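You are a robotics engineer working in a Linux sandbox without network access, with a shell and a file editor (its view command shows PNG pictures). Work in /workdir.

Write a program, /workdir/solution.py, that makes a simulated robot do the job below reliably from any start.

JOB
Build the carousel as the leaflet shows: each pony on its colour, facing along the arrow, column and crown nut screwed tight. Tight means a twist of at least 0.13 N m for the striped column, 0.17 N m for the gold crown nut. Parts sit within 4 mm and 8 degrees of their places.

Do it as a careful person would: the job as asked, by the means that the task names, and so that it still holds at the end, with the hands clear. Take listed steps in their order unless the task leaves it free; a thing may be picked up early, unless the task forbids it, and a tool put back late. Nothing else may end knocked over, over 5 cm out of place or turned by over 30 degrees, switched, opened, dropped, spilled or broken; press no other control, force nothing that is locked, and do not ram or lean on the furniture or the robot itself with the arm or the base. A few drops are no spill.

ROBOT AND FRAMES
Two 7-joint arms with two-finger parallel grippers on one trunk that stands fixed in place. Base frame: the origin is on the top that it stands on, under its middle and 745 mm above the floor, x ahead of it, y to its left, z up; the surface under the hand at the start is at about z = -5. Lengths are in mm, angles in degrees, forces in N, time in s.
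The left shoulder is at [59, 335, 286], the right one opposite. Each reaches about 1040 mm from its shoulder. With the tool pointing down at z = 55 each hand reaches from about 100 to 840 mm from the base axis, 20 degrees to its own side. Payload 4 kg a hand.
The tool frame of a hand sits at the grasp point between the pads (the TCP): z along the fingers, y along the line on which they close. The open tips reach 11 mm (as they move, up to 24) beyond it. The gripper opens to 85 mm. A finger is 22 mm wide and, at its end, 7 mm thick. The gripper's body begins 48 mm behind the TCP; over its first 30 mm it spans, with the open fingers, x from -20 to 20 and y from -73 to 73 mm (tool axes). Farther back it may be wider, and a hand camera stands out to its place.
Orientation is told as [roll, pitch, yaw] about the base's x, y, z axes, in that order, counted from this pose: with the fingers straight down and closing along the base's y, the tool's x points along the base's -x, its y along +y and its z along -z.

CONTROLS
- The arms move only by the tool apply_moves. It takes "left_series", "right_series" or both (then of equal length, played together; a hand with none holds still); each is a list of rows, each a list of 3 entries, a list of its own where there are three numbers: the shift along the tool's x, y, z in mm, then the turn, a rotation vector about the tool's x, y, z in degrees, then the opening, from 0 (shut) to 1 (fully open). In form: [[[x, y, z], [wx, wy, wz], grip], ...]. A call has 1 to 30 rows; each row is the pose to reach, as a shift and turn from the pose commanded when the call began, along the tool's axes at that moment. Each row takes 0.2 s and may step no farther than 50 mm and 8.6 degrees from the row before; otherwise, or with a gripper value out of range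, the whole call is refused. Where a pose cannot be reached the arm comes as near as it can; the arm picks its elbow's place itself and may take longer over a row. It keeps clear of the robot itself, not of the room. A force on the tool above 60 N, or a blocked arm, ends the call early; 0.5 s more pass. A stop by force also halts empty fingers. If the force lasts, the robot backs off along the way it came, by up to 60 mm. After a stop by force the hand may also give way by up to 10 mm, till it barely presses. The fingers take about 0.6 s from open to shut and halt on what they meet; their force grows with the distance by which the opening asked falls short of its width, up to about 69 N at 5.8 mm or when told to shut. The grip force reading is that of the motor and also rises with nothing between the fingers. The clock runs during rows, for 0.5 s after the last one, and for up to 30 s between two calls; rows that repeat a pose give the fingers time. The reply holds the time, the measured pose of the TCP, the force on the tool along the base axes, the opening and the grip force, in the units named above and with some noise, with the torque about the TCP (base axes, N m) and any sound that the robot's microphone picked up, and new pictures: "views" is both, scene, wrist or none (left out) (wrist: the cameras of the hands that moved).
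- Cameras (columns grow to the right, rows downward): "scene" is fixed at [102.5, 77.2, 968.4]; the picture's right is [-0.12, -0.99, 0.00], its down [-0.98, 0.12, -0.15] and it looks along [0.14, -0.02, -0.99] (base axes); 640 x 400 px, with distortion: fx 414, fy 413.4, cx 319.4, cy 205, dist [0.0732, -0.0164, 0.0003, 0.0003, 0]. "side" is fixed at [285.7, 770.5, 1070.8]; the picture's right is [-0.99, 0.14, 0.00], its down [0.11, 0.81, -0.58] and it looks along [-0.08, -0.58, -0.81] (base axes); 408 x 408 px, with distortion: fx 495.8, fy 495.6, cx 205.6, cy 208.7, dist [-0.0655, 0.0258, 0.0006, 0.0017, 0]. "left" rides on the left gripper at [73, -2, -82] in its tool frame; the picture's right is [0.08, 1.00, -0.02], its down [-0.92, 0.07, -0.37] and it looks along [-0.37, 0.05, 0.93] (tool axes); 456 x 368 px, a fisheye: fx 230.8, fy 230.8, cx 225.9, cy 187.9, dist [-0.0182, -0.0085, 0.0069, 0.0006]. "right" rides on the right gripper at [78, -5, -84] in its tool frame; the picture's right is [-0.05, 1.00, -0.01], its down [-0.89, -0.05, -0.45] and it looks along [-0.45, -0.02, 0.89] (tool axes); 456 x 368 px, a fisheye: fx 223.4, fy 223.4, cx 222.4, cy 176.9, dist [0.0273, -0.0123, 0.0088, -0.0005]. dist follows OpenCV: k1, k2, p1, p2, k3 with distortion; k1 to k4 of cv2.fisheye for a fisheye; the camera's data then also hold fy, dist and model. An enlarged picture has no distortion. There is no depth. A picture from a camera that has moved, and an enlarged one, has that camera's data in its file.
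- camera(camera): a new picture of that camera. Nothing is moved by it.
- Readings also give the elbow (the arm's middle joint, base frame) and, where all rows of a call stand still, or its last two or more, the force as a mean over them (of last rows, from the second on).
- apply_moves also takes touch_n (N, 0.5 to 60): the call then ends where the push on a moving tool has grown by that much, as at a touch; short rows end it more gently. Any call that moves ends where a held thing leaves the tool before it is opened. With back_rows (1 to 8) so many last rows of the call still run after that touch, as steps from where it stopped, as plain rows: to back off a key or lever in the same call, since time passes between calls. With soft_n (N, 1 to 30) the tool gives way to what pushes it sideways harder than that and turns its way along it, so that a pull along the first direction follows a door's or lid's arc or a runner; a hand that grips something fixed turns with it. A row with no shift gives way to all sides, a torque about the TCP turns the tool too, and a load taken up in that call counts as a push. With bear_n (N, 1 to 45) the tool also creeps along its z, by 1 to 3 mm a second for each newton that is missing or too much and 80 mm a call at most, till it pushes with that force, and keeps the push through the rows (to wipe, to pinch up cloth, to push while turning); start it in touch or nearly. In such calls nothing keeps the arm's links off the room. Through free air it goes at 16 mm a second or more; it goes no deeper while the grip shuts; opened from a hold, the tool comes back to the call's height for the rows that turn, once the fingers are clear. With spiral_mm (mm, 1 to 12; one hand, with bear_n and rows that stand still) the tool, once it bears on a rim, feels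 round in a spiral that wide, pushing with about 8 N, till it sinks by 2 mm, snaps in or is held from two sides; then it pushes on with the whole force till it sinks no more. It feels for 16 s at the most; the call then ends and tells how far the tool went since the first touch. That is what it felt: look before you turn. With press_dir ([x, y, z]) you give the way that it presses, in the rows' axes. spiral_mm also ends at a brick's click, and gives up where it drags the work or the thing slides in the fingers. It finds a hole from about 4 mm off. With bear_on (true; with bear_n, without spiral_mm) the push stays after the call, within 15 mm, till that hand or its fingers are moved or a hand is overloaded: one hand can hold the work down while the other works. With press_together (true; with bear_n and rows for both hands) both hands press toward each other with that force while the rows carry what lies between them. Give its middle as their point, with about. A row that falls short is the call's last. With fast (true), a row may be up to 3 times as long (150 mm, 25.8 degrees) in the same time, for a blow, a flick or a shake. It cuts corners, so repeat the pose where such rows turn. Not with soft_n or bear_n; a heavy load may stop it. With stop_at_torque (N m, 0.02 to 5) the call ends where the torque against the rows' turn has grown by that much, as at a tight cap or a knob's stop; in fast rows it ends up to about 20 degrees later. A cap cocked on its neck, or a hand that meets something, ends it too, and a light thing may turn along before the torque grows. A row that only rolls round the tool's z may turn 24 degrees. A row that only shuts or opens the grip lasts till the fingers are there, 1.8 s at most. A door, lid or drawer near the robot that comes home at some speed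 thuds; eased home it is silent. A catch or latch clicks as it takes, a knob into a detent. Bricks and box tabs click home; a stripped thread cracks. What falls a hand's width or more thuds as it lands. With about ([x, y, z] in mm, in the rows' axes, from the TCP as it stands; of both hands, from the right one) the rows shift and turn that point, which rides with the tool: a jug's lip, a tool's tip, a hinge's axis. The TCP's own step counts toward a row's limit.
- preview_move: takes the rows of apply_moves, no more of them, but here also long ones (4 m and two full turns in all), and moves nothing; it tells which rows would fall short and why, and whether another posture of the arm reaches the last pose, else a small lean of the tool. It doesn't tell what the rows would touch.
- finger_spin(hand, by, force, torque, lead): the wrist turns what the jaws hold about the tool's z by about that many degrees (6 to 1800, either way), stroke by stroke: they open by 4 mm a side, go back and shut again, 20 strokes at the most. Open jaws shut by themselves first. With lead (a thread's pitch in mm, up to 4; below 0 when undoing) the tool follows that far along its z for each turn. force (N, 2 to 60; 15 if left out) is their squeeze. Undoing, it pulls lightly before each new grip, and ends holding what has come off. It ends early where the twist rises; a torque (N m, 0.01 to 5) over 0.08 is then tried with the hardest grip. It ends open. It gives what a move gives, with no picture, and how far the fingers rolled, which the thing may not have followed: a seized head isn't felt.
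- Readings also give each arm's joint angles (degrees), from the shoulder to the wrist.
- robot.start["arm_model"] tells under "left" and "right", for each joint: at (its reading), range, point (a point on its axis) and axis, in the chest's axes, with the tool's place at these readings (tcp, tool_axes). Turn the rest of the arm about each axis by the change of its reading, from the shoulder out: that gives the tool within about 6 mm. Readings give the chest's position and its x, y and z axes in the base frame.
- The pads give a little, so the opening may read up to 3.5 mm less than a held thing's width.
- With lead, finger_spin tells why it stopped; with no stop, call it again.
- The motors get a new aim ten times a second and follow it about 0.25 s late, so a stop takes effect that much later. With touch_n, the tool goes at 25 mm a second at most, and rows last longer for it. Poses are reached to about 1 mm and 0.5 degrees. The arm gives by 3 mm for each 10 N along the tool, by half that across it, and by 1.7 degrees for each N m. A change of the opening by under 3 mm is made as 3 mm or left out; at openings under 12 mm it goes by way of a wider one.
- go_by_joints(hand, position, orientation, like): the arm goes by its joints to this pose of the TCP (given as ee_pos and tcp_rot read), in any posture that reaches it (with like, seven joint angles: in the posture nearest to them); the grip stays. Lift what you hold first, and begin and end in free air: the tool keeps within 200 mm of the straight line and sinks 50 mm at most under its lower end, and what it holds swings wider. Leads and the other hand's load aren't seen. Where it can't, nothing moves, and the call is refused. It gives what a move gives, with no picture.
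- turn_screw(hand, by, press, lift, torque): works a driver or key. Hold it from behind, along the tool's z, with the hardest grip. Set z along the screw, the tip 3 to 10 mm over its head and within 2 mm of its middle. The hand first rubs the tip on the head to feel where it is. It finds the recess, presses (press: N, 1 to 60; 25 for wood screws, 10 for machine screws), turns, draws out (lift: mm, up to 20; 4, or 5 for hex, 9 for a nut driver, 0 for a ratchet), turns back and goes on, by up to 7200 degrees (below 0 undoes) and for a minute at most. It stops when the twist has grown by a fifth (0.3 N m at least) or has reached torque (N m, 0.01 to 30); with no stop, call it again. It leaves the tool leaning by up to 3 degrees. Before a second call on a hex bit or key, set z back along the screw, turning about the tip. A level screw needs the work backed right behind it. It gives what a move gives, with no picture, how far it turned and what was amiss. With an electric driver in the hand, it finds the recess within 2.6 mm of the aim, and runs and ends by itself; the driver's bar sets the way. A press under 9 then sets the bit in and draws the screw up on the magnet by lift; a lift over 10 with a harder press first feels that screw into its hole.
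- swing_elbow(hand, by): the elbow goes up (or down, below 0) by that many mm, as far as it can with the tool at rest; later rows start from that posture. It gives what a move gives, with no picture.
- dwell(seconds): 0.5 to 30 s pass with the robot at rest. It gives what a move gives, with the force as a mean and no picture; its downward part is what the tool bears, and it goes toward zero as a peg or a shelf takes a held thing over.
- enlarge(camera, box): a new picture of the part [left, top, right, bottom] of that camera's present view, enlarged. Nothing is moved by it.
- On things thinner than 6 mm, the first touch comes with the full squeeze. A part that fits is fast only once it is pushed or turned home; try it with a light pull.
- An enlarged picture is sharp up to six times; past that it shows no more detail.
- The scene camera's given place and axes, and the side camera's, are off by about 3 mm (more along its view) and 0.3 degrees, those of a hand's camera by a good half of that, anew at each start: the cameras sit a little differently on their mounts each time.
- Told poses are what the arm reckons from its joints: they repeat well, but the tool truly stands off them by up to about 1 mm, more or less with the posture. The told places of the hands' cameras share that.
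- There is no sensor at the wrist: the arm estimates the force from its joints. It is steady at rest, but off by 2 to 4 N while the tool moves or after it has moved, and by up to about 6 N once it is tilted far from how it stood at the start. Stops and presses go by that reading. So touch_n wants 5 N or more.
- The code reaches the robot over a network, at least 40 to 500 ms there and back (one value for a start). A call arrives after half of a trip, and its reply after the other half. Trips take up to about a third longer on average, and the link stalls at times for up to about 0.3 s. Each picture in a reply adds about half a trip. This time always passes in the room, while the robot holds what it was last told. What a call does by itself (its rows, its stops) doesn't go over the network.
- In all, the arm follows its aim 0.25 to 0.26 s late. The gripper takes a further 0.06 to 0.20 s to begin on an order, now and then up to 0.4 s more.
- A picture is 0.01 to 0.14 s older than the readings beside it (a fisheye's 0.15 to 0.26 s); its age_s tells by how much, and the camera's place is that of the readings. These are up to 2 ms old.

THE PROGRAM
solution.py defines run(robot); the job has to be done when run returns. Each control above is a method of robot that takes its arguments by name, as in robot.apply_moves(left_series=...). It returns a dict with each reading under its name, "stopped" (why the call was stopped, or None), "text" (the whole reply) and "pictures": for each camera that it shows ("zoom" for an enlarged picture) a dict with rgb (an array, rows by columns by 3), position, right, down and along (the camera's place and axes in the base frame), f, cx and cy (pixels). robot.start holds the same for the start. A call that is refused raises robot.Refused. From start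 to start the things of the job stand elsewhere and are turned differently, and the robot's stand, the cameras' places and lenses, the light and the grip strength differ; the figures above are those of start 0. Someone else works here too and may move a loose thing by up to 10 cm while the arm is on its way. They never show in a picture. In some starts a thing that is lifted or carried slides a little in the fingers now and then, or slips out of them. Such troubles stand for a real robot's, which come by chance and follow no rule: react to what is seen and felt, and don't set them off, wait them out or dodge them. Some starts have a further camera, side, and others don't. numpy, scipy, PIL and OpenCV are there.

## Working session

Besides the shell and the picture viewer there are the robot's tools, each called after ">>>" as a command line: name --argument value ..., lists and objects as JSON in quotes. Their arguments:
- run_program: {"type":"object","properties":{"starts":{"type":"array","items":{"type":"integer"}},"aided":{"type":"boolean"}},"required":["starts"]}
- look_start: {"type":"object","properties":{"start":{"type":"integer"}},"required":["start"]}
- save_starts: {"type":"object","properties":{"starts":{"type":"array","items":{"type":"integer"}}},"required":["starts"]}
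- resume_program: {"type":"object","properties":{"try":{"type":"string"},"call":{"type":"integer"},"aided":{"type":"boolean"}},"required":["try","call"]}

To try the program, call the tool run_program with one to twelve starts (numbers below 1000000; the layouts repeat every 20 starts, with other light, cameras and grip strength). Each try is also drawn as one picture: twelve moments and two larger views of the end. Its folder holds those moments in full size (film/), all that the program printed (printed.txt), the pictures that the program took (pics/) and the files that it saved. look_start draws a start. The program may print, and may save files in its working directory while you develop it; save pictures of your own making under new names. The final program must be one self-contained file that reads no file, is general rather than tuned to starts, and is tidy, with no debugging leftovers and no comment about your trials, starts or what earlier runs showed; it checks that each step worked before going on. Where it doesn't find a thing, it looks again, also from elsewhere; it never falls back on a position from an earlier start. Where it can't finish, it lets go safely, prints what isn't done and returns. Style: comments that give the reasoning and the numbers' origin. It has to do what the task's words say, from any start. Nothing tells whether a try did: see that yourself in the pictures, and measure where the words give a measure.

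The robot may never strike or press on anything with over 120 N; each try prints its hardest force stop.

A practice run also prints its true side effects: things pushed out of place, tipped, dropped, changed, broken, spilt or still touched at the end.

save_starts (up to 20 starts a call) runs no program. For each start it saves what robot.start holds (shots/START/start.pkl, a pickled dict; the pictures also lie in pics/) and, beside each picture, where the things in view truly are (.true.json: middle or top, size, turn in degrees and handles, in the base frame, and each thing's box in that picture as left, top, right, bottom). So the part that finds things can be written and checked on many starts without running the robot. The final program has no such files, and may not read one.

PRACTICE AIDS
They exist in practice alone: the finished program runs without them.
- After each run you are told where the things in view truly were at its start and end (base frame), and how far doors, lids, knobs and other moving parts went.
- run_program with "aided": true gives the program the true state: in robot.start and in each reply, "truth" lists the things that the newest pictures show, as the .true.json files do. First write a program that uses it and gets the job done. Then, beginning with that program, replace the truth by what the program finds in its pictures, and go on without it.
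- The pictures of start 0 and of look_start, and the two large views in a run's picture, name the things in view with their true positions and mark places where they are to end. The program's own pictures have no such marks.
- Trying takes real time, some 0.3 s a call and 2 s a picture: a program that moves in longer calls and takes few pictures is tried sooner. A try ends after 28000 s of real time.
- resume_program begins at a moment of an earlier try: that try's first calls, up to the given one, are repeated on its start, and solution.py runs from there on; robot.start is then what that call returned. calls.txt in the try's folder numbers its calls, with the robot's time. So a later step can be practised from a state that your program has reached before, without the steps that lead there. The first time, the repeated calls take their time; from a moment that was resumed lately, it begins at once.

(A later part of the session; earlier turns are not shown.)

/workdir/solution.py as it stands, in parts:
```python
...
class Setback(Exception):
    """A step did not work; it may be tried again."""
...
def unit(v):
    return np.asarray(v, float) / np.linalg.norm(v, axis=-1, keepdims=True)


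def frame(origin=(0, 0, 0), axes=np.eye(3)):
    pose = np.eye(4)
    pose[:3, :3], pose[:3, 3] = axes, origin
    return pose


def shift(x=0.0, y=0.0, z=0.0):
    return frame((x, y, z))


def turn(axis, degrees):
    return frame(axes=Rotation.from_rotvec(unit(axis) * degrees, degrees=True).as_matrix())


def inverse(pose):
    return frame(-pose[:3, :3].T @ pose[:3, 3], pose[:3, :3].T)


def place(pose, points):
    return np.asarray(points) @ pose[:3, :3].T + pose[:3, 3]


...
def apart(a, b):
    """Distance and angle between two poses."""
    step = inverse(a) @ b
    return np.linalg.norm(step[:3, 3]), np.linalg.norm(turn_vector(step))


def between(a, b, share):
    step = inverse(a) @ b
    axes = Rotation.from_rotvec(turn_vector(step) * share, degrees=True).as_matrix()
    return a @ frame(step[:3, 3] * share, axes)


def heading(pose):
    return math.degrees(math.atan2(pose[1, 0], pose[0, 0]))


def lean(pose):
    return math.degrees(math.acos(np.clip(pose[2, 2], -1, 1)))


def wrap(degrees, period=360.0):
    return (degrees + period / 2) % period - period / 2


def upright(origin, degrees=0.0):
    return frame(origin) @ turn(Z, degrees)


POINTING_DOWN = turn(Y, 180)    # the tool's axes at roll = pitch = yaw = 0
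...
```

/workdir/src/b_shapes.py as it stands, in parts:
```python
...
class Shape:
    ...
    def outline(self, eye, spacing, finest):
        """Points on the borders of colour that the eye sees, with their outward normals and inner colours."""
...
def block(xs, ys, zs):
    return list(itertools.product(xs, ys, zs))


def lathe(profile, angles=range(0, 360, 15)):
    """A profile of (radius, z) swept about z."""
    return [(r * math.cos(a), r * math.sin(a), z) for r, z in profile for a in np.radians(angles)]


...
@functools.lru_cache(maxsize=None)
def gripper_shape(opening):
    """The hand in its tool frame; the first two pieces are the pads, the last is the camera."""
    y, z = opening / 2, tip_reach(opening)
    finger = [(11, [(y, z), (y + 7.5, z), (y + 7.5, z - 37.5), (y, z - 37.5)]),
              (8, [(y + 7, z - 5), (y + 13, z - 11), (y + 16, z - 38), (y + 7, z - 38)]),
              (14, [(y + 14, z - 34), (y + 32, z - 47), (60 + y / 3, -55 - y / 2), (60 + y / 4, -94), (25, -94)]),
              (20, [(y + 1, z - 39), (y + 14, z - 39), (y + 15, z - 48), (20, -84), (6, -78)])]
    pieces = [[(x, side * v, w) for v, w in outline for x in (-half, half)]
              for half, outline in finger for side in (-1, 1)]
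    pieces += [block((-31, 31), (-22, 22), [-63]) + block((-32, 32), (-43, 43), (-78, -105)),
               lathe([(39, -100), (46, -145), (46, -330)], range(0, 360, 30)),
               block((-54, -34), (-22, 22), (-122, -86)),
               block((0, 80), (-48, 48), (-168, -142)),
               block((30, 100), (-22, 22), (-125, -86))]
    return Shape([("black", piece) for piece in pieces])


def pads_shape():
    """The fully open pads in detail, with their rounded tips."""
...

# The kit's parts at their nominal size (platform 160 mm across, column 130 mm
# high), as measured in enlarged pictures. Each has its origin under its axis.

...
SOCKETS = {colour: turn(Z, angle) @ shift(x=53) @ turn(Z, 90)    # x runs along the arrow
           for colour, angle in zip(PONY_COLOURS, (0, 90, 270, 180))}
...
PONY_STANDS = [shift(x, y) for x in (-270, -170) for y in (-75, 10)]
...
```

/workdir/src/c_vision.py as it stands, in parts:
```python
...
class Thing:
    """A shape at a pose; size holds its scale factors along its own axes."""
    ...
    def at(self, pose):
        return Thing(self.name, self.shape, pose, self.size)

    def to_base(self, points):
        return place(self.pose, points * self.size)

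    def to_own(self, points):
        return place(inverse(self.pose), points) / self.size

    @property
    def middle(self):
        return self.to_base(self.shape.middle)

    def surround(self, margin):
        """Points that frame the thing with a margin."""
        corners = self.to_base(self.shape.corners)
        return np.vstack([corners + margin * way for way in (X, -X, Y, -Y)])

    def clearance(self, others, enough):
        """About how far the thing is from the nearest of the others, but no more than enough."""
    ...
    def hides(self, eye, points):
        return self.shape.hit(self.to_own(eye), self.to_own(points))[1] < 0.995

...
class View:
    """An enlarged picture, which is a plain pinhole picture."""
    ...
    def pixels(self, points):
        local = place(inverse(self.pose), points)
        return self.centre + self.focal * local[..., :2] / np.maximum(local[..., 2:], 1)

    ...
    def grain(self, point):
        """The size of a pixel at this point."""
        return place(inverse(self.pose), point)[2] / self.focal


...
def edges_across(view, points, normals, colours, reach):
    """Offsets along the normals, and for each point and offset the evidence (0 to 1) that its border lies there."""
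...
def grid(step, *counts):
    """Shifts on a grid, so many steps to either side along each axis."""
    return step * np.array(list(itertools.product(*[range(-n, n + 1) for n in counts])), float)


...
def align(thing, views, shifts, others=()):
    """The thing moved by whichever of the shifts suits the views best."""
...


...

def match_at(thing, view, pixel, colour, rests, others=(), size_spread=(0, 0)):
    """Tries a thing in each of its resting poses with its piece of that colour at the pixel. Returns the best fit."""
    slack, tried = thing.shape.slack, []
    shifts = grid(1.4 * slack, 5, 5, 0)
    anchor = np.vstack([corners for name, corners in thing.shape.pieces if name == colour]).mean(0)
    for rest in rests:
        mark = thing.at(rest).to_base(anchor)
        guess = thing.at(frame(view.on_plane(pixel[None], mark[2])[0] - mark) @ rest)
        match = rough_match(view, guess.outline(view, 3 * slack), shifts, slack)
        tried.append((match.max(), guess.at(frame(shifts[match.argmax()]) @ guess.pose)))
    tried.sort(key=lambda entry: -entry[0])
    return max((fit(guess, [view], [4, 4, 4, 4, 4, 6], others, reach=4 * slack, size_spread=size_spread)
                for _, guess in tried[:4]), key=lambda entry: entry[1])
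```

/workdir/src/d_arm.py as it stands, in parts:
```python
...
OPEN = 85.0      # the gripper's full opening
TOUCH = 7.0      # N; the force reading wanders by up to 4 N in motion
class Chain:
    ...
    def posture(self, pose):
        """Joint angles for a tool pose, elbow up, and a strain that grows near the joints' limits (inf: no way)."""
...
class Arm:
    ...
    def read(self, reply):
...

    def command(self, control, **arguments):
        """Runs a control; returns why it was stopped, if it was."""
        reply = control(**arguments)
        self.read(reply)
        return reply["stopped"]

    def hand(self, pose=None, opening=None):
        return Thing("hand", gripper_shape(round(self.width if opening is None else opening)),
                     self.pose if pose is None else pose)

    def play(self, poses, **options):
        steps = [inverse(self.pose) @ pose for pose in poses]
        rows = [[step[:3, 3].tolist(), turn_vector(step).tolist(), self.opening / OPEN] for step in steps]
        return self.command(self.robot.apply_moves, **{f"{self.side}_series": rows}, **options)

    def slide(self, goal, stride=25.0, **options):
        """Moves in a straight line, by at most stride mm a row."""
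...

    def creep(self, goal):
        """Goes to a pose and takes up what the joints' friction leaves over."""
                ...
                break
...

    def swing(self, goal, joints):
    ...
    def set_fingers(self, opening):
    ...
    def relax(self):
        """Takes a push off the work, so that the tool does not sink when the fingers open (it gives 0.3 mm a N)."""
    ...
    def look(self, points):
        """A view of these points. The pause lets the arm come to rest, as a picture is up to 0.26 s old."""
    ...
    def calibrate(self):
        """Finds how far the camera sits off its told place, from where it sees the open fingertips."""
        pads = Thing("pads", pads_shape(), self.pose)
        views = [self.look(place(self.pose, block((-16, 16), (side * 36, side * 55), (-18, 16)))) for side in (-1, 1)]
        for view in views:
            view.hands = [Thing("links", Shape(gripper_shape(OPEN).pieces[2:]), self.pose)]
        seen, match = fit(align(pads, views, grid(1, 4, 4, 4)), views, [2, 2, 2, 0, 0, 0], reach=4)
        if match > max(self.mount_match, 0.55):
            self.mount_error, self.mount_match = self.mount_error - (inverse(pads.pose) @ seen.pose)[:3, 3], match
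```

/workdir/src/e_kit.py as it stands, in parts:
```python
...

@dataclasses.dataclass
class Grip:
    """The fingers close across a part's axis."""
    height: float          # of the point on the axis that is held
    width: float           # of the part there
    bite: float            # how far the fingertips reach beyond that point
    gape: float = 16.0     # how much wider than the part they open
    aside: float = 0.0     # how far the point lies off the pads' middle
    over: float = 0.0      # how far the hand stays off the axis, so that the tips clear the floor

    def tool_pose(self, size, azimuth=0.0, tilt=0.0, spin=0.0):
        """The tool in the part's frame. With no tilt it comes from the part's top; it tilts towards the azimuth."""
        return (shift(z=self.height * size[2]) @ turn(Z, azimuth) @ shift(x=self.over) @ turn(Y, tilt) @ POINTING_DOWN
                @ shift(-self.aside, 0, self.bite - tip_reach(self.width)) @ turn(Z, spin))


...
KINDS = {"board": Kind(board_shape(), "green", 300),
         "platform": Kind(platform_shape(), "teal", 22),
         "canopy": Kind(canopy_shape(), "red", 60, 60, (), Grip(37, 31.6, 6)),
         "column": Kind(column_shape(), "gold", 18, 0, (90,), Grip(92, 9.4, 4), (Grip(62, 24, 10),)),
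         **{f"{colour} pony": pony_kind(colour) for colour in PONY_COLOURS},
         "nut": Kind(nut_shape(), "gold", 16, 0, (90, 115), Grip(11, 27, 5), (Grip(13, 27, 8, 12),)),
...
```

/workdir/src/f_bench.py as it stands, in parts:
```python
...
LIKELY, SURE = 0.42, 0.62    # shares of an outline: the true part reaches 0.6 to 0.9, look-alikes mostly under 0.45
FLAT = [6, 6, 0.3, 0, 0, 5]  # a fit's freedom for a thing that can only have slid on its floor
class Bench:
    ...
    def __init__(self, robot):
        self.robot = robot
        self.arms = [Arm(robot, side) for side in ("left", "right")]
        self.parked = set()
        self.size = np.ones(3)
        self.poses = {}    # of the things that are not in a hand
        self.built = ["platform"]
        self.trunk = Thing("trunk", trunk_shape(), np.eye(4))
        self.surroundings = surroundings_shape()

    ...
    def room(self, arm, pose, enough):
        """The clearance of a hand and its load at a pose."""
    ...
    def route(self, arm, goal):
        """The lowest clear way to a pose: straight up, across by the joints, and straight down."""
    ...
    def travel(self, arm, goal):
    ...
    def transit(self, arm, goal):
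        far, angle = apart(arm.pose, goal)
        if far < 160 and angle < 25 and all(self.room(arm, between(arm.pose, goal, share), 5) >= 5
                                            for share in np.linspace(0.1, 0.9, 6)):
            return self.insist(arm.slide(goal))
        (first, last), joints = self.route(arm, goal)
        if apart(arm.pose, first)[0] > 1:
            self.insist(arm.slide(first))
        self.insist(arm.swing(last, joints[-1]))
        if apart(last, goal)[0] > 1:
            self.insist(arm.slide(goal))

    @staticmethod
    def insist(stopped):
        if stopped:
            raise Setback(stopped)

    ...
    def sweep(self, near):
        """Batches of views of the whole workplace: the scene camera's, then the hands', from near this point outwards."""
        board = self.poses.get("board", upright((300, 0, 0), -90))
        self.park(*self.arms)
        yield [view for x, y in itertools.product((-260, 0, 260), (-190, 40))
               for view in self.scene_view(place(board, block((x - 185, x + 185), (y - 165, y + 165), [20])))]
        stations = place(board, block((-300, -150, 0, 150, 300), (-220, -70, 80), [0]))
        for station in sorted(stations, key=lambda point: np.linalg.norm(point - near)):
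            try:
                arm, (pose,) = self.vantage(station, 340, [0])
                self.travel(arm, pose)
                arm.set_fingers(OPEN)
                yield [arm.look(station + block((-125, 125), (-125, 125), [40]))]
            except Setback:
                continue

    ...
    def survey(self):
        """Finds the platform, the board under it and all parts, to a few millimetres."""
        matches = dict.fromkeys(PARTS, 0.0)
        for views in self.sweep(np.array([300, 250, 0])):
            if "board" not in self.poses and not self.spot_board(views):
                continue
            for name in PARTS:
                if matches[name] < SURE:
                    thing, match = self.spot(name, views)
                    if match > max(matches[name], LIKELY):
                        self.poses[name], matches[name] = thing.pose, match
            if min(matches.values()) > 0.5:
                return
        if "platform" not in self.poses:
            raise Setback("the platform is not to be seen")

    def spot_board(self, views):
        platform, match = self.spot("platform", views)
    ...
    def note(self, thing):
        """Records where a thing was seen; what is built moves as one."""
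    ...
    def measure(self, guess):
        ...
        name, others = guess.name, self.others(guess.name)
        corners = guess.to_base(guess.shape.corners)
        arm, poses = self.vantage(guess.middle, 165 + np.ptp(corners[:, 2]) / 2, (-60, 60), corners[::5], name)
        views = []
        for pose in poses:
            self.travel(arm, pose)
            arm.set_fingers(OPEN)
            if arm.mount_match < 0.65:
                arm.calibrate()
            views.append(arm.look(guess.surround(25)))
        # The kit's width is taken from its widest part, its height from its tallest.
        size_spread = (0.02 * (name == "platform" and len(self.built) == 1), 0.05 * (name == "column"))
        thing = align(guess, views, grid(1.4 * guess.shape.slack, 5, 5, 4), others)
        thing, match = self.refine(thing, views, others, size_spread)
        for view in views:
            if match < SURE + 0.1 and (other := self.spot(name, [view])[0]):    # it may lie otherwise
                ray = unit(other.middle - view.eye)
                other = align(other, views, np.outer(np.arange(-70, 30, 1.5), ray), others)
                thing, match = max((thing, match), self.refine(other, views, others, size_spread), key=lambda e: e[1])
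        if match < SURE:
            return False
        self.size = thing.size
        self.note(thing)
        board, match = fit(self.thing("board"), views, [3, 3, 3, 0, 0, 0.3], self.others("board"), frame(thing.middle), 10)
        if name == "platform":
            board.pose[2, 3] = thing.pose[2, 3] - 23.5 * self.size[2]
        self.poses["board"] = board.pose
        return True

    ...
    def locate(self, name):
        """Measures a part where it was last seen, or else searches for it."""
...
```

```bash
cd /workdir; python3 - <<'E'
import re
def sub(f,a,b,n=1):
    s=open(f).read(); assert s.count(a)>=1,(f,a); open(f,'w').write(s.replace(a,b) if n==0 else s.replace(a,b,n))
sub('src/b_shapes.py','''def gripper_shape(opening):
    """The hand in its tool frame; the first two pieces are the pads, the last is the camera."""''','''def gripper_shape(opening, first=0, last=None):
    """The hand in its tool frame, or a run of its pieces: two pads, two fingers, links, body and camera."""''')
sub('src/b_shapes.py','''    return Shape([("black", piece) for piece in pieces])


def pads_shape''','''    return Shape([("black", piece) for piece in pieces[first:last]])


def pads_shape''')
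sub('src/d_arm.py','Shape(gripper_shape(OPEN).pieces[2:])','gripper_shape(OPEN, 2)')
sub('src/d_arm.py','''        reply = control(**arguments)
        self.read(reply)
        return reply["stopped"]
''','''        try:
            reply = control(**arguments)
        except self.robot.Refused as refusal:
            raise Setback(str(refusal)) from refusal
        self.read(reply)
        if self.load and not self.grips():
            raise Setback(f"the {self.load.name} slipped out of the fingers")
        return reply["stopped"]

    def grips(self):
        return self.width > self.opening + 1.2
''')
sub('src/c_vision.py','''    @property
    def middle(self):''','''    def bear(self, pose):
        """A pose that is given in the shape's own frame, in the base frame."""
        return self.pose @ frame(pose[:3, 3] * self.size, pose[:3, :3])

    @property
    def middle(self):''')
sub('src/e_kit.py','Grip(92, 9.4, 4)','Grip(81.5, 30, 12)')
sub('src/e_kit.py','''@dataclasses.dataclass
class Kind:''','''@dataclasses.dataclass
class Seat:
    """A place where a part can be put."""
    base: str              # the thing that bears it
    pose: np.ndarray       # of the part, in that thing's frame
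    depth: float = 0.0     # how far the part sinks after it has met the mouth; 0 on a plain floor
    play: float = 0.0      # how far off it still finds its way in
    sweep: float = 0.0     # the turn that the hand is to make with it there

    def turned(self, degrees):
        return dataclasses.replace(self, pose=upright(self.pose[:3, 3], degrees) @ frame(axes=self.pose[:3, :3]))


@dataclasses.dataclass
class Kind:''')
open('src/e_kit.py','a').write('''
STROKE = -240.0    # one stroke of screwing, clockwise from above; the wrist rolls 350 degrees in all
THREAD = 7.8       # how far column and nut still have to go when they rest on their thread's start
TIGHT = {"column": 0.13, "nut": 0.17}    # N m, as the job asks
SEATS = {"column": Seat("platform", shift(z=THREAD), 3.5, 1.6, STROKE),    # in the leaflet's order
         **{f"{colour} pony": Seat("platform", socket @ shift(z=-15), 15, 0.7) for colour, socket in SOCKETS.items()},
         "canopy": Seat("column", shift(z=73.9), 47, 1.6),
         "nut": Seat("canopy", shift(z=44.8 + THREAD), 3.5, 1.6, STROKE),
         "pennant": Seat("nut", shift(z=20), 12, 0.7)}
''')
sub('src/f_bench.py','''        if far < 160 and angle < 25 and all(self.room(arm, between(arm.pose, goal, share), 5) >= 5
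                                            for share in np.linspace(0.1, 0.9, 6)):
            return self.insist(arm.slide(goal))
        (first, last), joints = self.route(arm, goal)
        if apart(arm.pose, first)[0] > 1:
            self.insist(arm.slide(first))
        self.insist(arm.swing(last, joints[-1]))
        if apart(last, goal)[0] > 1:
            self.insist(arm.slide(goal))
''','''        if far > 160 or angle > 25 or any(self.room(arm, between(arm.pose, goal, share), 5) < 5
                                          for share in np.linspace(0.1, 0.9, 6)):
            (first, last), joints = self.route(arm, goal)
            if apart(arm.pose, first)[0] > 1:
                self.insist(arm.slide(first))
            self.insist(arm.swing(last, joints[-1]))
        if max(apart(arm.pose, goal)) > 2:
            near = self.room(arm, goal, 40) < 40    # something may have been moved there meanwhile
            self.insist(arm.slide(goal, **({"touch_n": 1.5 * TOUCH} if near else {})))
''')
sub('src/f_bench.py','''        self.size = thing.size
        self.note(thing)
''','''        self.size, self.views = thing.size, views
        self.note(thing)
''')
sub('src/f_bench.py','''        self.built = ["platform"]
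''','''        self.views = []    # in which the last thing was measured
        self.built = ["platform"]
''')
E
cat > src/g_handling.py <<'E'


# ---------------------------------------------------------------- handling

HOVER = 38.0    # from this far above its grip the hand's camera sees a part past the fingers


@dataclasses.dataclass
class Plan:
    arm: Arm
    grip: Grip
    hold: np.ndarray    # the tool in the part's frame
    seat: Seat


def stands(thing):
    return lean(thing.pose) < 30


class Handler(Bench):
    """Takes parts up and puts them down."""

    def goal(self, seat):
        return self.thing(seat.base).bear(seat.pose)

    # Choosing how.

    def holds(self, thing):
        """The grips that suit a part as it stands or lies, each with the tool's pose in the part's frame."""
        kind = KINDS[thing.name]
        if stands(thing):
            return [(kind.top_grip, kind.top_grip.tool_pose(self.size, azimuth)) for azimuth in range(0, 360, 15)]
        skyward = math.degrees(math.atan2(thing.pose[2, 1], thing.pose[2, 0]))
        return [(grip, grip.tool_pose(self.size, skyward, tilt, spin))
                for grip, tilt, spin in itertools.product(kind.side_grips, range(30, 136, 15), (0, 180))]

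    def awkwardness(self, arm, grip, pose, name, limit):
        """What speaks against a tool pose and the way down to it: strained joints and little room (inf: no way)."""
        poses = [shift(z=rise) @ pose for rise in (1, 20, 50, 90)]
        cost = max(arm.chain.posture(pose)[1] for pose in poses[::3]) + (180 - lean(pose)) / 30
        opening, others = round(grip.width + grip.gape), self.others(name)
        for shape, least, ample in ((gripper_shape(opening, 4), 3, 15), (gripper_shape(opening, 0, 4), 0.5, 4)):
            gap = ample
            for pose in poses:
                if gap > least and cost < limit:
                    gap = Thing("hand", shape, pose).clearance(others, gap)
            cost += 2 * (ample / gap - 1) if gap > least else math.inf
        return cost

    def plan(self, thing, seats, takes=None):
        """The least awkward way to bring a part to one of the seats, or None."""
        if takes is None:
            takes = [(self.awkwardness(arm, grip, thing.pose @ hold, thing.name, 30) + 3 * (arm in self.parked), arm, grip, hold)
                     for arm in self.arms for grip, hold in self.holds(thing)]
        best, least = None, 40
        for first, arm, grip, hold in sorted(takes, key=lambda take: take[0]):
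            for seat in seats if first < least else ():
                goal = self.goal(seat)
                cost = first + sum(np.divide(apart(thing.pose, goal), (100, 120)))
                eye = (goal @ hold @ arm.mount)[:3, 3]
                mouth = place(goal, lathe([(12, seat.depth + 2)], range(0, 360, 45)))
                cost += 8 * (1 - unit(eye - mouth[0])[2])    # an error in height misleads a slanting look
                if cost < least and seat.base == "platform" and "column" in self.built:
                    cost += 5 * self.thing("column").hides(eye, mouth).mean()
                worst = 0
                for angle in np.linspace(0, seat.sweep, 1 + math.ceil(abs(seat.sweep) / 30)):
                    if cost + worst < least:
                        worst = max(worst, self.awkwardness(arm, grip, goal @ turn(Z, angle) @ hold, thing.name, least - cost))
                if cost + worst < least:
                    best, least = Plan(arm, grip, hold, seat), cost + worst
        return best

    def free_spots(self, thing, attitude=np.eye(4)):
        """Seats on the board's roomiest spots, for a part in this attitude."""
        low = thing.at(attitude).to_base(thing.shape.corners)[:, 2].min() / self.size[2]
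        seats = [Seat("board", shift(x, y, -low) @ attitude) for x in range(-120, 301, 30) for y in range(-105, 106, 30)
                 if math.hypot(x - 150, y + 85) > thing.shape.radius + 20]
        others = self.others(thing.name, "board")
        seats.sort(key=lambda seat: apart(thing.pose, self.goal(seat))[0] / 10 - thing.at(self.goal(seat)).clearance(others, 60))
        return [seat.turned(yaw) for seat in seats[:18:3] for yaw in range(0, 360, 30)]

    def rests(self, thing):
        """Seats where a part can wait, standing if it can."""
        if thing.name.endswith("pony"):
            seats = [Seat("board", stand @ turn(Z, yaw), 13.5, 0.8) for stand in PONY_STANDS for yaw in (0, 180)]
            return [seat for seat in seats if thing.at(self.goal(seat)).clearance(self.others(thing.name, "board"), 5) >= 5]
        if thing.name == "pennant":
            return [Seat("board", upright((-220, 90, 0), yaw), 13.5, 0.8) for yaw in range(0, 360, 30)]
        return self.free_spots(thing)

    # Doing it.

    def sight(self, arm, thing, spread):
        """A part as the hand's camera sees it from where the hand is."""
        views, others = [arm.look(thing.surround(20))], self.others(thing.name)
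        seen, match = max((fit(guess, views, spread, others, reach=4)
                           for guess in (thing, align(thing, views, grid(2.2, 6, 6, 0), others))), key=lambda entry: entry[1])
        if match < LIKELY:
            raise Setback(f"the {thing.name} is not where it was")
        self.note(seen)
        return seen

    def close_on(self, arm, grip, thing):
        arm.set_fingers(max(0, grip.width * self.size[0] - 7))    # 5.8 mm short of a width gives the full force
        if not arm.grips() or arm.width > grip.width * self.size[0] + 3:
            raise Setback(f"the fingers missed the {thing.name}")
        # The pads bring the part to their middle and its axis parallel to them.
        pose = inverse(arm.pose) @ thing.pose
        point = place(pose, grip.height * self.size * Z)
        pose = frame(point * (1, 0, 1)) @ turn(np.cross(Y, pose[:3, 2]), math.degrees(pose[1, 2])) @ frame(-point) @ pose
        arm.load = thing.at(pose)
        del self.poses[thing.name]

    def grasp(self, plan, thing):
        arm, grip = plan.arm, plan.grip
        way = thing.pose[:3, 2] if stands(thing) else Z
        above = (thing.shape.high[2] - grip.height) * stands(thing)
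        arm.set_fingers(grip.width + grip.gape)
        self.travel(arm, frame(max(HOVER, above + grip.bite + 15) * way) @ thing.pose @ plan.hold)
        thing = self.sight(arm, thing, [3, 3, 0.3, 1, 1, 3])
        pose = thing.pose @ plan.hold
        self.insist(arm.creep(frame((above + grip.bite + 15) * way) @ pose))
        self.insist(arm.slide(frame(3 * way) @ pose, 4, touch_n=TOUCH))
        if grip.over:    # a thin part is only held safely with the tips next to the floor
            if arm.slide(shift(z=-2) @ pose, 0.7, touch_n=TOUCH):
                arm.play([shift(z=0.3 * arm.force[2] + 0.5) @ arm.pose])
        else:
            self.insist(arm.creep(pose))
        self.close_on(arm, grip, thing)

    def aim(self, plan, height, aside=0.0):
        """Brings the load that high over its seat's mouth, and measures both in one picture."""
        arm, seat = plan.arm, plan.seat
        rise = shift(z=seat.depth * self.size[2] + height)
        self.travel(arm, rise @ self.goal(seat) @ inverse(arm.load.pose) @ shift(x=-aside))
        load, mouth = arm.load.at(arm.pose @ arm.load.pose), place(self.goal(seat), seat.depth * Z)
        views = [arm.look(np.vstack([mouth + block((-45, 45), (-45, 45), (-50 * bool(aside), 0))]
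                                    + ([] if aside else [load.surround(10)])))]
        if not aside:
            about = frame(load.to_base(plan.grip.height * Z), arm.pose[:3, :3])
            slid = align(load, views, grid(2, 5, 0, 5) @ arm.pose[:3, :3].T)
            load, match = max((fit(guess, views, [1, 0.3, 1, 1, 6, 6], about=about, reach=5) for guess in (load, slid)),
                              key=lambda entry: entry[1])
            if match > LIKELY:
                arm.load = load.at(inverse(arm.pose) @ load.pose)
        if seat.depth and (aside or load.name != "canopy"):
            base, others = self.thing(seat.base), self.others(seat.base, "board") + [load]
            base, match = max((fit(guess, views, FLAT, others, frame(mouth), 5)
                               for guess in (base, align(base, views, grid(2.5, 6, 6, 0), others))), key=lambda entry: entry[1])
            if match < 0.3:
                raise Setback(f"the {seat.base} is not where it was")
            self.note(base)

    def put(self, plan):
        """Carries the load to its seat and lets it down till it is borne."""
        arm, seat, name = plan.arm, plan.seat, plan.arm.load.name
        self.insist(arm.slide(shift(z=25) @ arm.pose, 6))
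        self.aim(plan, 25, 105 * (name == "canopy"))    # the canopy hides all that is under it
        self.aim(plan, 10)
        depth = seat.depth * self.size[2]
        rings = [lathe([(1.6 * ring * seat.play, 0)], np.linspace(0, 360, 6 * ring, endpoint=False)) for ring in (1, 2)]
        for offset in itertools.chain([(0, 0, 0)], *rings):
            home = frame(offset) @ self.goal(seat) @ inverse(arm.load.pose)
            self.insist(arm.creep(shift(z=depth + 3) @ home))
            arm.slide(shift(z=-8) @ home, 1, touch_n=TOUCH)
            short = arm.pose[2, 3] - home[2, 3]
            if not depth or short < max(depth / 2, depth - 4):
                return
            arm.slide(shift(z=3) @ arm.pose)
        raise Setback(f"the {name} does not go in")

    def release(self, arm, grip):
        arm.relax()
        self.poses[arm.load.name], arm.load = arm.pose @ arm.load.pose, None
        arm.set_fingers(grip.width + grip.gape)

    def withdraw(self, arm):
        arm.slide(arm.pose @ shift(z=-75), 12)
E
cat > src/h_job.py <<'E'


# --------------------------------------------------------------------- job

class Job(Handler):
    def __init__(self, robot):
        super().__init__(robot)
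        self.tight = set()

    def screw(self, plan):
        """Screws the load down stroke by stroke, till it holds more than the twist asked.

        The platform stands loose and would turn along at 0.08 N m; pressed down with 12 N it holds about 0.37 N m.
        """
        arm, name = plan.arm, plan.arm.load.name
        yaw, free, press = heading(arm.pose), [], 12
        for _ in range(10):
            start, axis, angle = arm.pose, frame((arm.pose @ arm.load.pose)[:3, 3]), 0

            def twist_after(step):
                nonlocal angle
                angle -= step
                pose = axis @ turn(Z, angle) @ inverse(axis) @ start
                self.insist(arm.slide(shift(z=arm.pose[2, 3] - pose[2, 3]) @ pose, bear_n=press))
                return arm.twist

            if not free:
                free = [arm.twist]
            while angle > STROKE + 15:
                if twist_after(15) - np.median(free) > 0.17:
                    held = np.mean([twist_after(2) for _ in range(4)]) - np.median(free)
                    if held > TIGHT[name] + 0.08:
                        return self.tight.add(name)
                else:
                    free.append(arm.twist)
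            self.release(arm, plan.grip)
            back = (yaw - heading(arm.pose)) % 360
            self.insist(arm.play([arm.pose @ turn(Z, -back * k / 12) for k in range(1, 13)]))
            thing = self.thing(name)
            self.insist(arm.creep(upright([*thing.pose[:2, 3], arm.pose[2, 3]], yaw + 180) @ POINTING_DOWN))
            self.close_on(arm, plan.grip, thing)
        raise Setback(f"the {name} does not come tight")

    def misfit(self, thing):
        """A part's pose from its final seat, as the views that measured it show both."""
        seat = SEATS[thing.name]
        if apart(thing.pose, self.goal(seat))[0] < 40:
            base, match = fit(self.thing(seat.base), self.views, [3, 3, 1, 0, 0, 5], self.others(seat.base))
            if match > LIKELY:
                self.note(base)
        return inverse(self.goal(seat)) @ thing.pose

    def advance(self, name):
        """Brings a part one move nearer to its place. Tells whether it was seen to be there already."""
        thing, seat = self.locate(name), SEATS[name]
        off = self.misfit(thing)
        seated = np.linalg.norm(off[:2, 3]) < 3 and -THREAD - 4 < off[2, 3] < 3 and lean(off) < 7
        askew = wrap(heading(off), KINDS[name].period) if KINDS[name].period else 0
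        if seated and abs(askew) < 7 and (name in self.tight or name not in TIGHT):
            if name in TIGHT:
                self.poses[name] = self.goal(seat) @ shift(z=off[2, 3])
            return True
        if seated:
            choices = [[dataclasses.replace(seat.turned(heading(off)), sweep=seat.sweep or -askew)]]
        elif stands(thing):
            choices = [[seat.turned(yaw) for yaw in np.arange(0, 360, KINDS[name].period or 15)]]
        else:
            choices = [[seat.turned(yaw) for yaw in range(0, 360, 15)] if name == "pennant" else self.rests(thing),
                       self.free_spots(thing, frame(axes=thing.pose[:3, :3]))]
        plan = next(filter(None, (self.plan(thing, seats) for seats in choices)), None)
        if plan is None:
            raise Setback(f"no hand gets at the {name}")
        try:
            self.grasp(plan, thing)
            if not seated:
                self.put(plan)
            if plan.seat.sweep == STROKE:
                self.screw(plan)
            elif seated:
                self.insist(plan.arm.slide(self.goal(plan.seat) @ turn(Z, plan.seat.sweep) @ inverse(plan.arm.load.pose)))
            self.release(plan.arm, plan.grip)
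        finally:
            self.clear(plan)
        return False

    def clear(self, plan):
        """Empties a hand, whatever has happened, and draws it back."""
        arm = plan.arm
        if arm.load and arm.grips():
            try:
                thing = arm.load.at(arm.pose @ arm.load.pose)
                if rest := self.plan(thing, self.rests(thing), [(0, arm, plan.grip, inverse(arm.load.pose))]):
                    self.put(rest)
            except Setback as trouble:
                print(trouble)
        if arm.load:
            self.release(arm, plan.grip)
        arm.set_fingers(plan.grip.width + plan.grip.gape)
        self.withdraw(arm)

    def build(self):
        self.survey()
        self.locate("platform")
        for name, seat in SEATS.items():
            troubled = False
            for _ in range(8):
                try:
                    if troubled:
                        self.locate(seat.base)
                    troubled = False
                    if self.advance(name):
                        self.built.append(name)
                        break
                except Setback as trouble:
                    print(trouble)
                    troubled = True
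            else:
                raise Setback(f"the {name} could not be fitted")


def run(robot):
    job = Job(robot)
    try:
        job.build()
    except Setback as trouble:
        print(f"{trouble}; not done:", ", ".join(name for name in SEATS if name not in job.built))
E
cat > dev/tail.py <<'E'


# ===================================================== development tail
import pickle, time, base64, zlib, sys, traceback
np.set_printoptions(precision=1, suppress=True, linewidth=220)
class DEV:
    calls = 0; clock = 0; truth = {}; when = {}; shots = 0; job = None; depth = 0; saved = {}; log = open("log.txt", "w"); last = None; cpu = time.process_time()
def say(*a, loud=False):
    text = f"[{DEV.calls:4d} {DEV.clock:6.1f}] " + " " * DEV.depth + " ".join(f"{x:.2f}" if isinstance(x, float) else str(x) for x in a)
    DEV.log.write(text + "\n"); DEV.log.flush()
    if loud: sys.stdout.write(text + "\n")
def print(*a): say("!!", *a, loud=True)
def ptxt(p): return f"{p[:3, 3]} yaw {heading(p):.1f} lean {lean(p):.1f}"
KEY = {"nut": "crown nut", "board": "work board", "platform": "carousel platform", "column": "striped column", "canopy": "striped canopy", "pennant": "blue pennant"}
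def take_truth(r):
    for t in r.get("truth") or []:
        DEV.truth[t["name"]] = t; DEV.when[t["name"]] = DEV.calls
def vs_truth(th):
    k = KEY.get(th.name, th.name.replace(" pony", " carousel pony"))
    for n, t in DEV.truth.items():
        if k in n:
            return f"| err {th.middle - t['centre']} yaw {wrap(heading(th.pose) - t['yaw']):.0f} tilt {t['tilt']} age {DEV.calls - DEV.when[n]}"
    return ""
class Proxy:
    def __init__(self, robot):
        self._r = robot; self.start = robot.start; self.Refused = robot.Refused; take_truth(robot.start)
    def __getattr__(self, name):
        f = getattr(self._r, name)
        def g(**kw):
            DEV.calls += 1
            r = f(**kw); DEV.last = r
            DEV.clock = r.get("clock", DEV.clock); take_truth(r)
            if r.get("stopped"): say("stopped:", r["stopped"][:110])
            for k in r:
                if "sound" in k and r[k]: say("SOUND", k, r[k], loud=True)
            return r
        return g
def overlay(view, th, text, others):
    k = 400 / max(view.rgb.shape[:2]) * 1.5
    im = cv2.resize(np.clip(view.rgb[:, :, ::-1], 0, 255).astype(np.uint8), None, fx=k, fy=k, interpolation=cv2.INTER_CUBIC)
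    P, N, col, _ = th.outline(view, 1.5, others)
    if len(P):
        w = max(0.3, 0.7 * view.grain(P.mean(0))); off, ev = edges_across(view, P, N, col, 3 * w + 1); E = (ev * np.exp(-0.5 * (off / w)**2)).max(1)
        for (u, v), e in zip((view.pixels(P) + 0.5) * k - 0.5, E):
            cv2.circle(im, (int(u * 8), int(v * 8)), 10, (255, 255, 0) if e > 0.5 else (0, 0, 255), -1, cv2.LINE_AA, 3)
    cv2.putText(im, text, (3, 20), 0, 0.7, (0, 255, 255), 2)
    return im
_fit = fit
def fit(thing, views, spread, others=(), *a, **kw):
    out, match = _fit(thing, views, spread, others, *a, **kw)
    f = sys._getframe(1)
    while f.f_code.co_name in ("<genexpr>", "refine", "best_fit"): f = f.f_back
    who = f.f_code.co_name
    if who not in ("match_at",) and kw.get("reach") != 8:
        DEV.shots += 1
        say(f"fit#{DEV.shots} {who} {thing.name} m={match:.2f} moved {out.middle - thing.middle}", ptxt(out.pose), vs_truth(out))
        for i, v in enumerate(views[:2] if thing.name != "board" or who != "measure" else []):
            cv2.imwrite(f"f{DEV.shots:03d}_{i}.jpg", overlay(v, out, f"{DEV.shots} {who} {thing.name} {match:.2f}", others))
    return out, match
def traced(cls, name, before=None, after=None):
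    f = getattr(cls, name)
    def g(self, *a, **kw):
        if before: say(name, before(self, *a, **kw))
        DEV.depth += 1
        try: r = f(self, *a, **kw)
        finally: DEV.depth -= 1
        if after: say(name, "->", after(self, r, *a, **kw))
        return r
    setattr(cls, name, g)
_View = View.__init__
def _vinit(self, picture, offset=(0, 0, 0), hands=()):
    _View(self, picture, offset, hands)
    arm = next((a for a in DEV.job.arms if hands and np.allclose(a.pose, hands[0].pose)), None)
    DEV.saved[DEV.calls] = dict(picture, rgb=cv2.imencode(".jpg", picture["rgb"], [1, 96])[1], offset=offset, tool=arm and arm.pose, width=arm and arm.width,
                                truth=DEV.last.get("truth"), state=state_of(DEV.job), side=arm and arm.side)
View.__init__ = _vinit
def state_of(job):
    return dict(poses={k: v.copy() for k, v in job.poses.items()}, size=job.size.copy(), built=list(job.built), tight=set(job.tight), parked=[a.side for a in job.parked],
                arms={a.side: (a.mount_error, a.mount_match, a.opening, a.load and (a.load.name, a.load.pose)) for a in job.arms}, calls=DEV.calls)
traced(Arm, "swing", after=lambda s, r, g, j: f"{s.side} {ptxt(s.pose)} q {s.joints.round()} like {j.round()}")
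traced(Arm, "set_fingers", after=lambda s, r, o: f"{s.side} {o:.1f} reads {s.width}")
traced(Arm, "calibrate", after=lambda s, r: f"{s.side} {s.mount_error} {s.mount_match:.2f}")
_slide = Arm.slide
def _sl(s, goal, stride=25.0, **o):
    r = _slide(s, goal, stride, **o)
    if o and (stride < 25 or r or "bear_n" in o): say("slide", o, "left", goal[:3, 3] - s.pose[:3, 3], ptxt(s.pose), "F", s.force, f"T {s.twist:.2f} w {s.width}")
    return r
Arm.slide = _sl
traced(Bench, "spot", after=lambda s, r, name, views, *a, **k: f"{name} m={r[1]:.2f} " + (ptxt(r[0].pose) + vs_truth(r[0]) if r[0] else ""))
traced(Bench, "measure", lambda s, g: g.name, lambda s, r, g: f"{r} size {np.array2string(s.size, precision=3)}")
traced(Handler, "plan", after=lambda s, r, th, seats, *a: r and f"{r.arm.side} tool {ptxt(th.pose @ r.hold)} to {r.seat.base} tool {ptxt(s.goal(r.seat) @ r.hold)} cpu {time.process_time() - DEV.cpu:.0f}")
for _n in ("grasp", "put", "release", "withdraw"): traced(Handler, _n, lambda *a: "")
traced(Job, "screw", lambda *a: "", lambda s, r, *a: s.tight)
traced(Job, "misfit", after=lambda s, r, th: f"{th.name} {ptxt(r)}")
STATES = {}
def _adv(s, name):
    STATES[DEV.calls] = state_of(s)
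    if name == STOP_AT: raise KeyboardInterrupt
    DEV.tries = getattr(DEV, "tries", []) + [name]
    if DEV.tries.count(name) > MAX_TRIES: raise KeyboardInterrupt
    return name
traced(Job, "advance", _adv)
_init = Job.__init__
def _jinit(self, robot):
    DEV.job = self
    if RESUME:
        st, start = pickle.loads(zlib.decompress(base64.b64decode(RESUME)))
        pics = {c: robot.camera(camera=c)["pictures"][c] for c in ("scene", "left", "right")}
        robot.start = {**start, **robot.start, "pictures": pics}
    _init(self, robot)
    STATES["start"] = {k: v for k, v in robot.start.items() if k not in ("pictures", "truth")}
    if RESUME:
        self.poses, self.size, self.built, self.tight = st["poses"], st["size"], st["built"], st["tight"]; DEV.calls += st["calls"]
        for a in self.arms:
            a.mount_error, a.mount_match, a.opening, _ = st["arms"][a.side]
            if a.side in st["parked"]: self.parked.add(a)
        self.survey = lambda: None
        for n in self.built: SEATS.pop(n, None)
Job.__init__ = _jinit
_run = run
def run(robot):
    try:
        _run(Proxy(robot))
    except KeyboardInterrupt:
        say("halted", loud=True)
    except Exception:
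        say(traceback.format_exc()[-900:], loud=True)
    say("built", len(DEV.job.built) - 1, "tries", len(getattr(DEV, "tries", [])), f"cpu {time.process_time() - DEV.cpu:.0f} pics {len(DEV.saved)}", loud=True)
    pickle.dump(dict(views=DEV.saved, states=STATES), open("dump.pkl", "wb"))
E
cat > dev/build.py <<'E'
# build.py [final] [stop=NAME] [tries=N] [resume=RUNDIR:CALL] [extra=FILE]
import sys,glob,pickle,zlib,base64
o=dict(a.partition('=')[::2] for a in sys.argv[1:])
s=''.join(open(f).read() for f in sorted(glob.glob('/workdir/src/*.py')))
if 'final' not in o:
    res=None
    if 'resume' in o:
        d,c=o['resume'].split(':'); S=pickle.load(open(f'/workdir/runs/{d}/dump.pkl','rb'))['states']
        res=base64.b64encode(zlib.compress(pickle.dumps((S[int(c)],S['start'])))).decode()
    s+=f"\nSTOP_AT={o.get('stop')!r}; MAX_TRIES={o.get('tries',99)}; RESUME={res!r}\n"+open('/workdir/dev/tail.py').read()
    if 'extra' in o: s+=open(o['extra']).read()
compile(s,'solution.py','exec'); open('/workdir/solution.py','w').write(s); print(len(s.splitlines()),'lines')
E
python3 - <<'E'
def sub(f,a,b):
    s=open(f).read(); assert s.count(a)==1,(f,a); open(f,'w').write(s.replace(a,b))
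sub('/workdir/src/h_job.py','''        self.locate("platform")
        for name''','''        for name''')
sub('/workdir/src/f_bench.py','''            if min(matches.values()) > 0.5:
                return
        if "platform" not in self.poses:
            raise Setback("the platform is not to be seen")
''','''            if min(matches.values()) > 0.5:
                break
        if "platform" not in self.poses:
            raise Setback("the platform is not to be seen")
        self.locate("platform")
''')
E
cat > dev/ed.py <<'E'
def sub(f,a,b):
    f='/workdir/'+f if '/' in f else __import__('glob').glob(f'/workdir/src/{f}*')[0]
    s=open(f).read(); assert s.count(a)==1,(f,s.count(a),a); open(f,'w').write(s.replace(a,b))
E
python3 dev/build.py stop="purple pony" tries=2
```

```text
1426 lines
```

>>> run_program --starts '[0]' --aided true

```text
start 0: the program ran to its end; ended at 488 s after 246 calls; force stops 0; side effects: none; picture: runs/011_start0/film.png
truly, at the start (base frame, mm): pink carousel pony middle [209.0, 226.0, 49.0], turned -80.0 degrees; teal carousel pony middle [191.0, 324.0, 49.0], turned -80.0 degrees; purple carousel pony middle [293.0, 240.0, 49.0], turned -80.0 degrees; yellow carousel pony middle [273.0, 338.0, 49.0], turned -80.0 degrees; striped canopy middle [401.0, -142.0, 23.0], turned 44.0 degrees; blue pennant middle [320.0, 253.0, 4.0], turned 159.0 degrees; striped column middle [256.0, -86.0, 65.0], turned -177.0 degrees; gold crown nut middle [200.0, -169.0, 11.0], turned -79.0 degrees; carousel leaflet middle [575.0, 138.0, 127.0], turned -78.0 degrees; book middle [421.0, 573.0, 98.0], turned -33.0 degrees; carousel platform middle [293.0, 73.0, 17.0], turned -80.0 degrees; green work board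 middle [312.0, 77.0, 4.0], turned -80.0 degrees; pink t-shirt middle [428.0, -385.0, 27.0], its own corners (two of the hem, then the upper outer ends) [[447.0, -462.0, -4.0], [425.0, -393.0, -4.0], [516.0, -319.0, -4.0], [362.0, -453.0, -4.0]], the middle of its top edge [435.0, -299.0, 0.0], 20% lying open
truly, at the end (base frame, mm): pink carousel pony middle [204.0, 219.0, 49.0], turned -79.0 degrees; teal carousel pony middle [187.0, 317.0, 49.0], turned -79.0 degrees; purple carousel pony middle [288.0, 234.0, 49.0], turned -79.0 degrees; yellow carousel pony middle [270.0, 333.0, 49.0], turned -80.0 degrees; striped canopy middle [378.0, -126.0, 23.0], turned 45.0 degrees; blue pennant middle [317.0, 246.0, 4.0], turned 160.0 degrees; striped column middle [292.0, 67.0, 88.0], turned 126.0 degrees; gold crown nut middle [200.0, -169.0, 11.0], turned -79.0 degrees; carousel platform middle [292.0, 67.0, 17.0], turned -86.0 degrees; green work board middle [312.0, 72.0, 4.0], turned -80.0 degrees; carousel leaflet middle [575.0, 138.0, 127.0], turned -78.0 degrees; book middle [421.0, 573.0, 98.0], turned -33.0 degrees
[ 239  471.6] !! the column is not to be found
[ 246  487.6] halted
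[ 246  487.6] built 0 tries 3 cpu 48 pics 41
```

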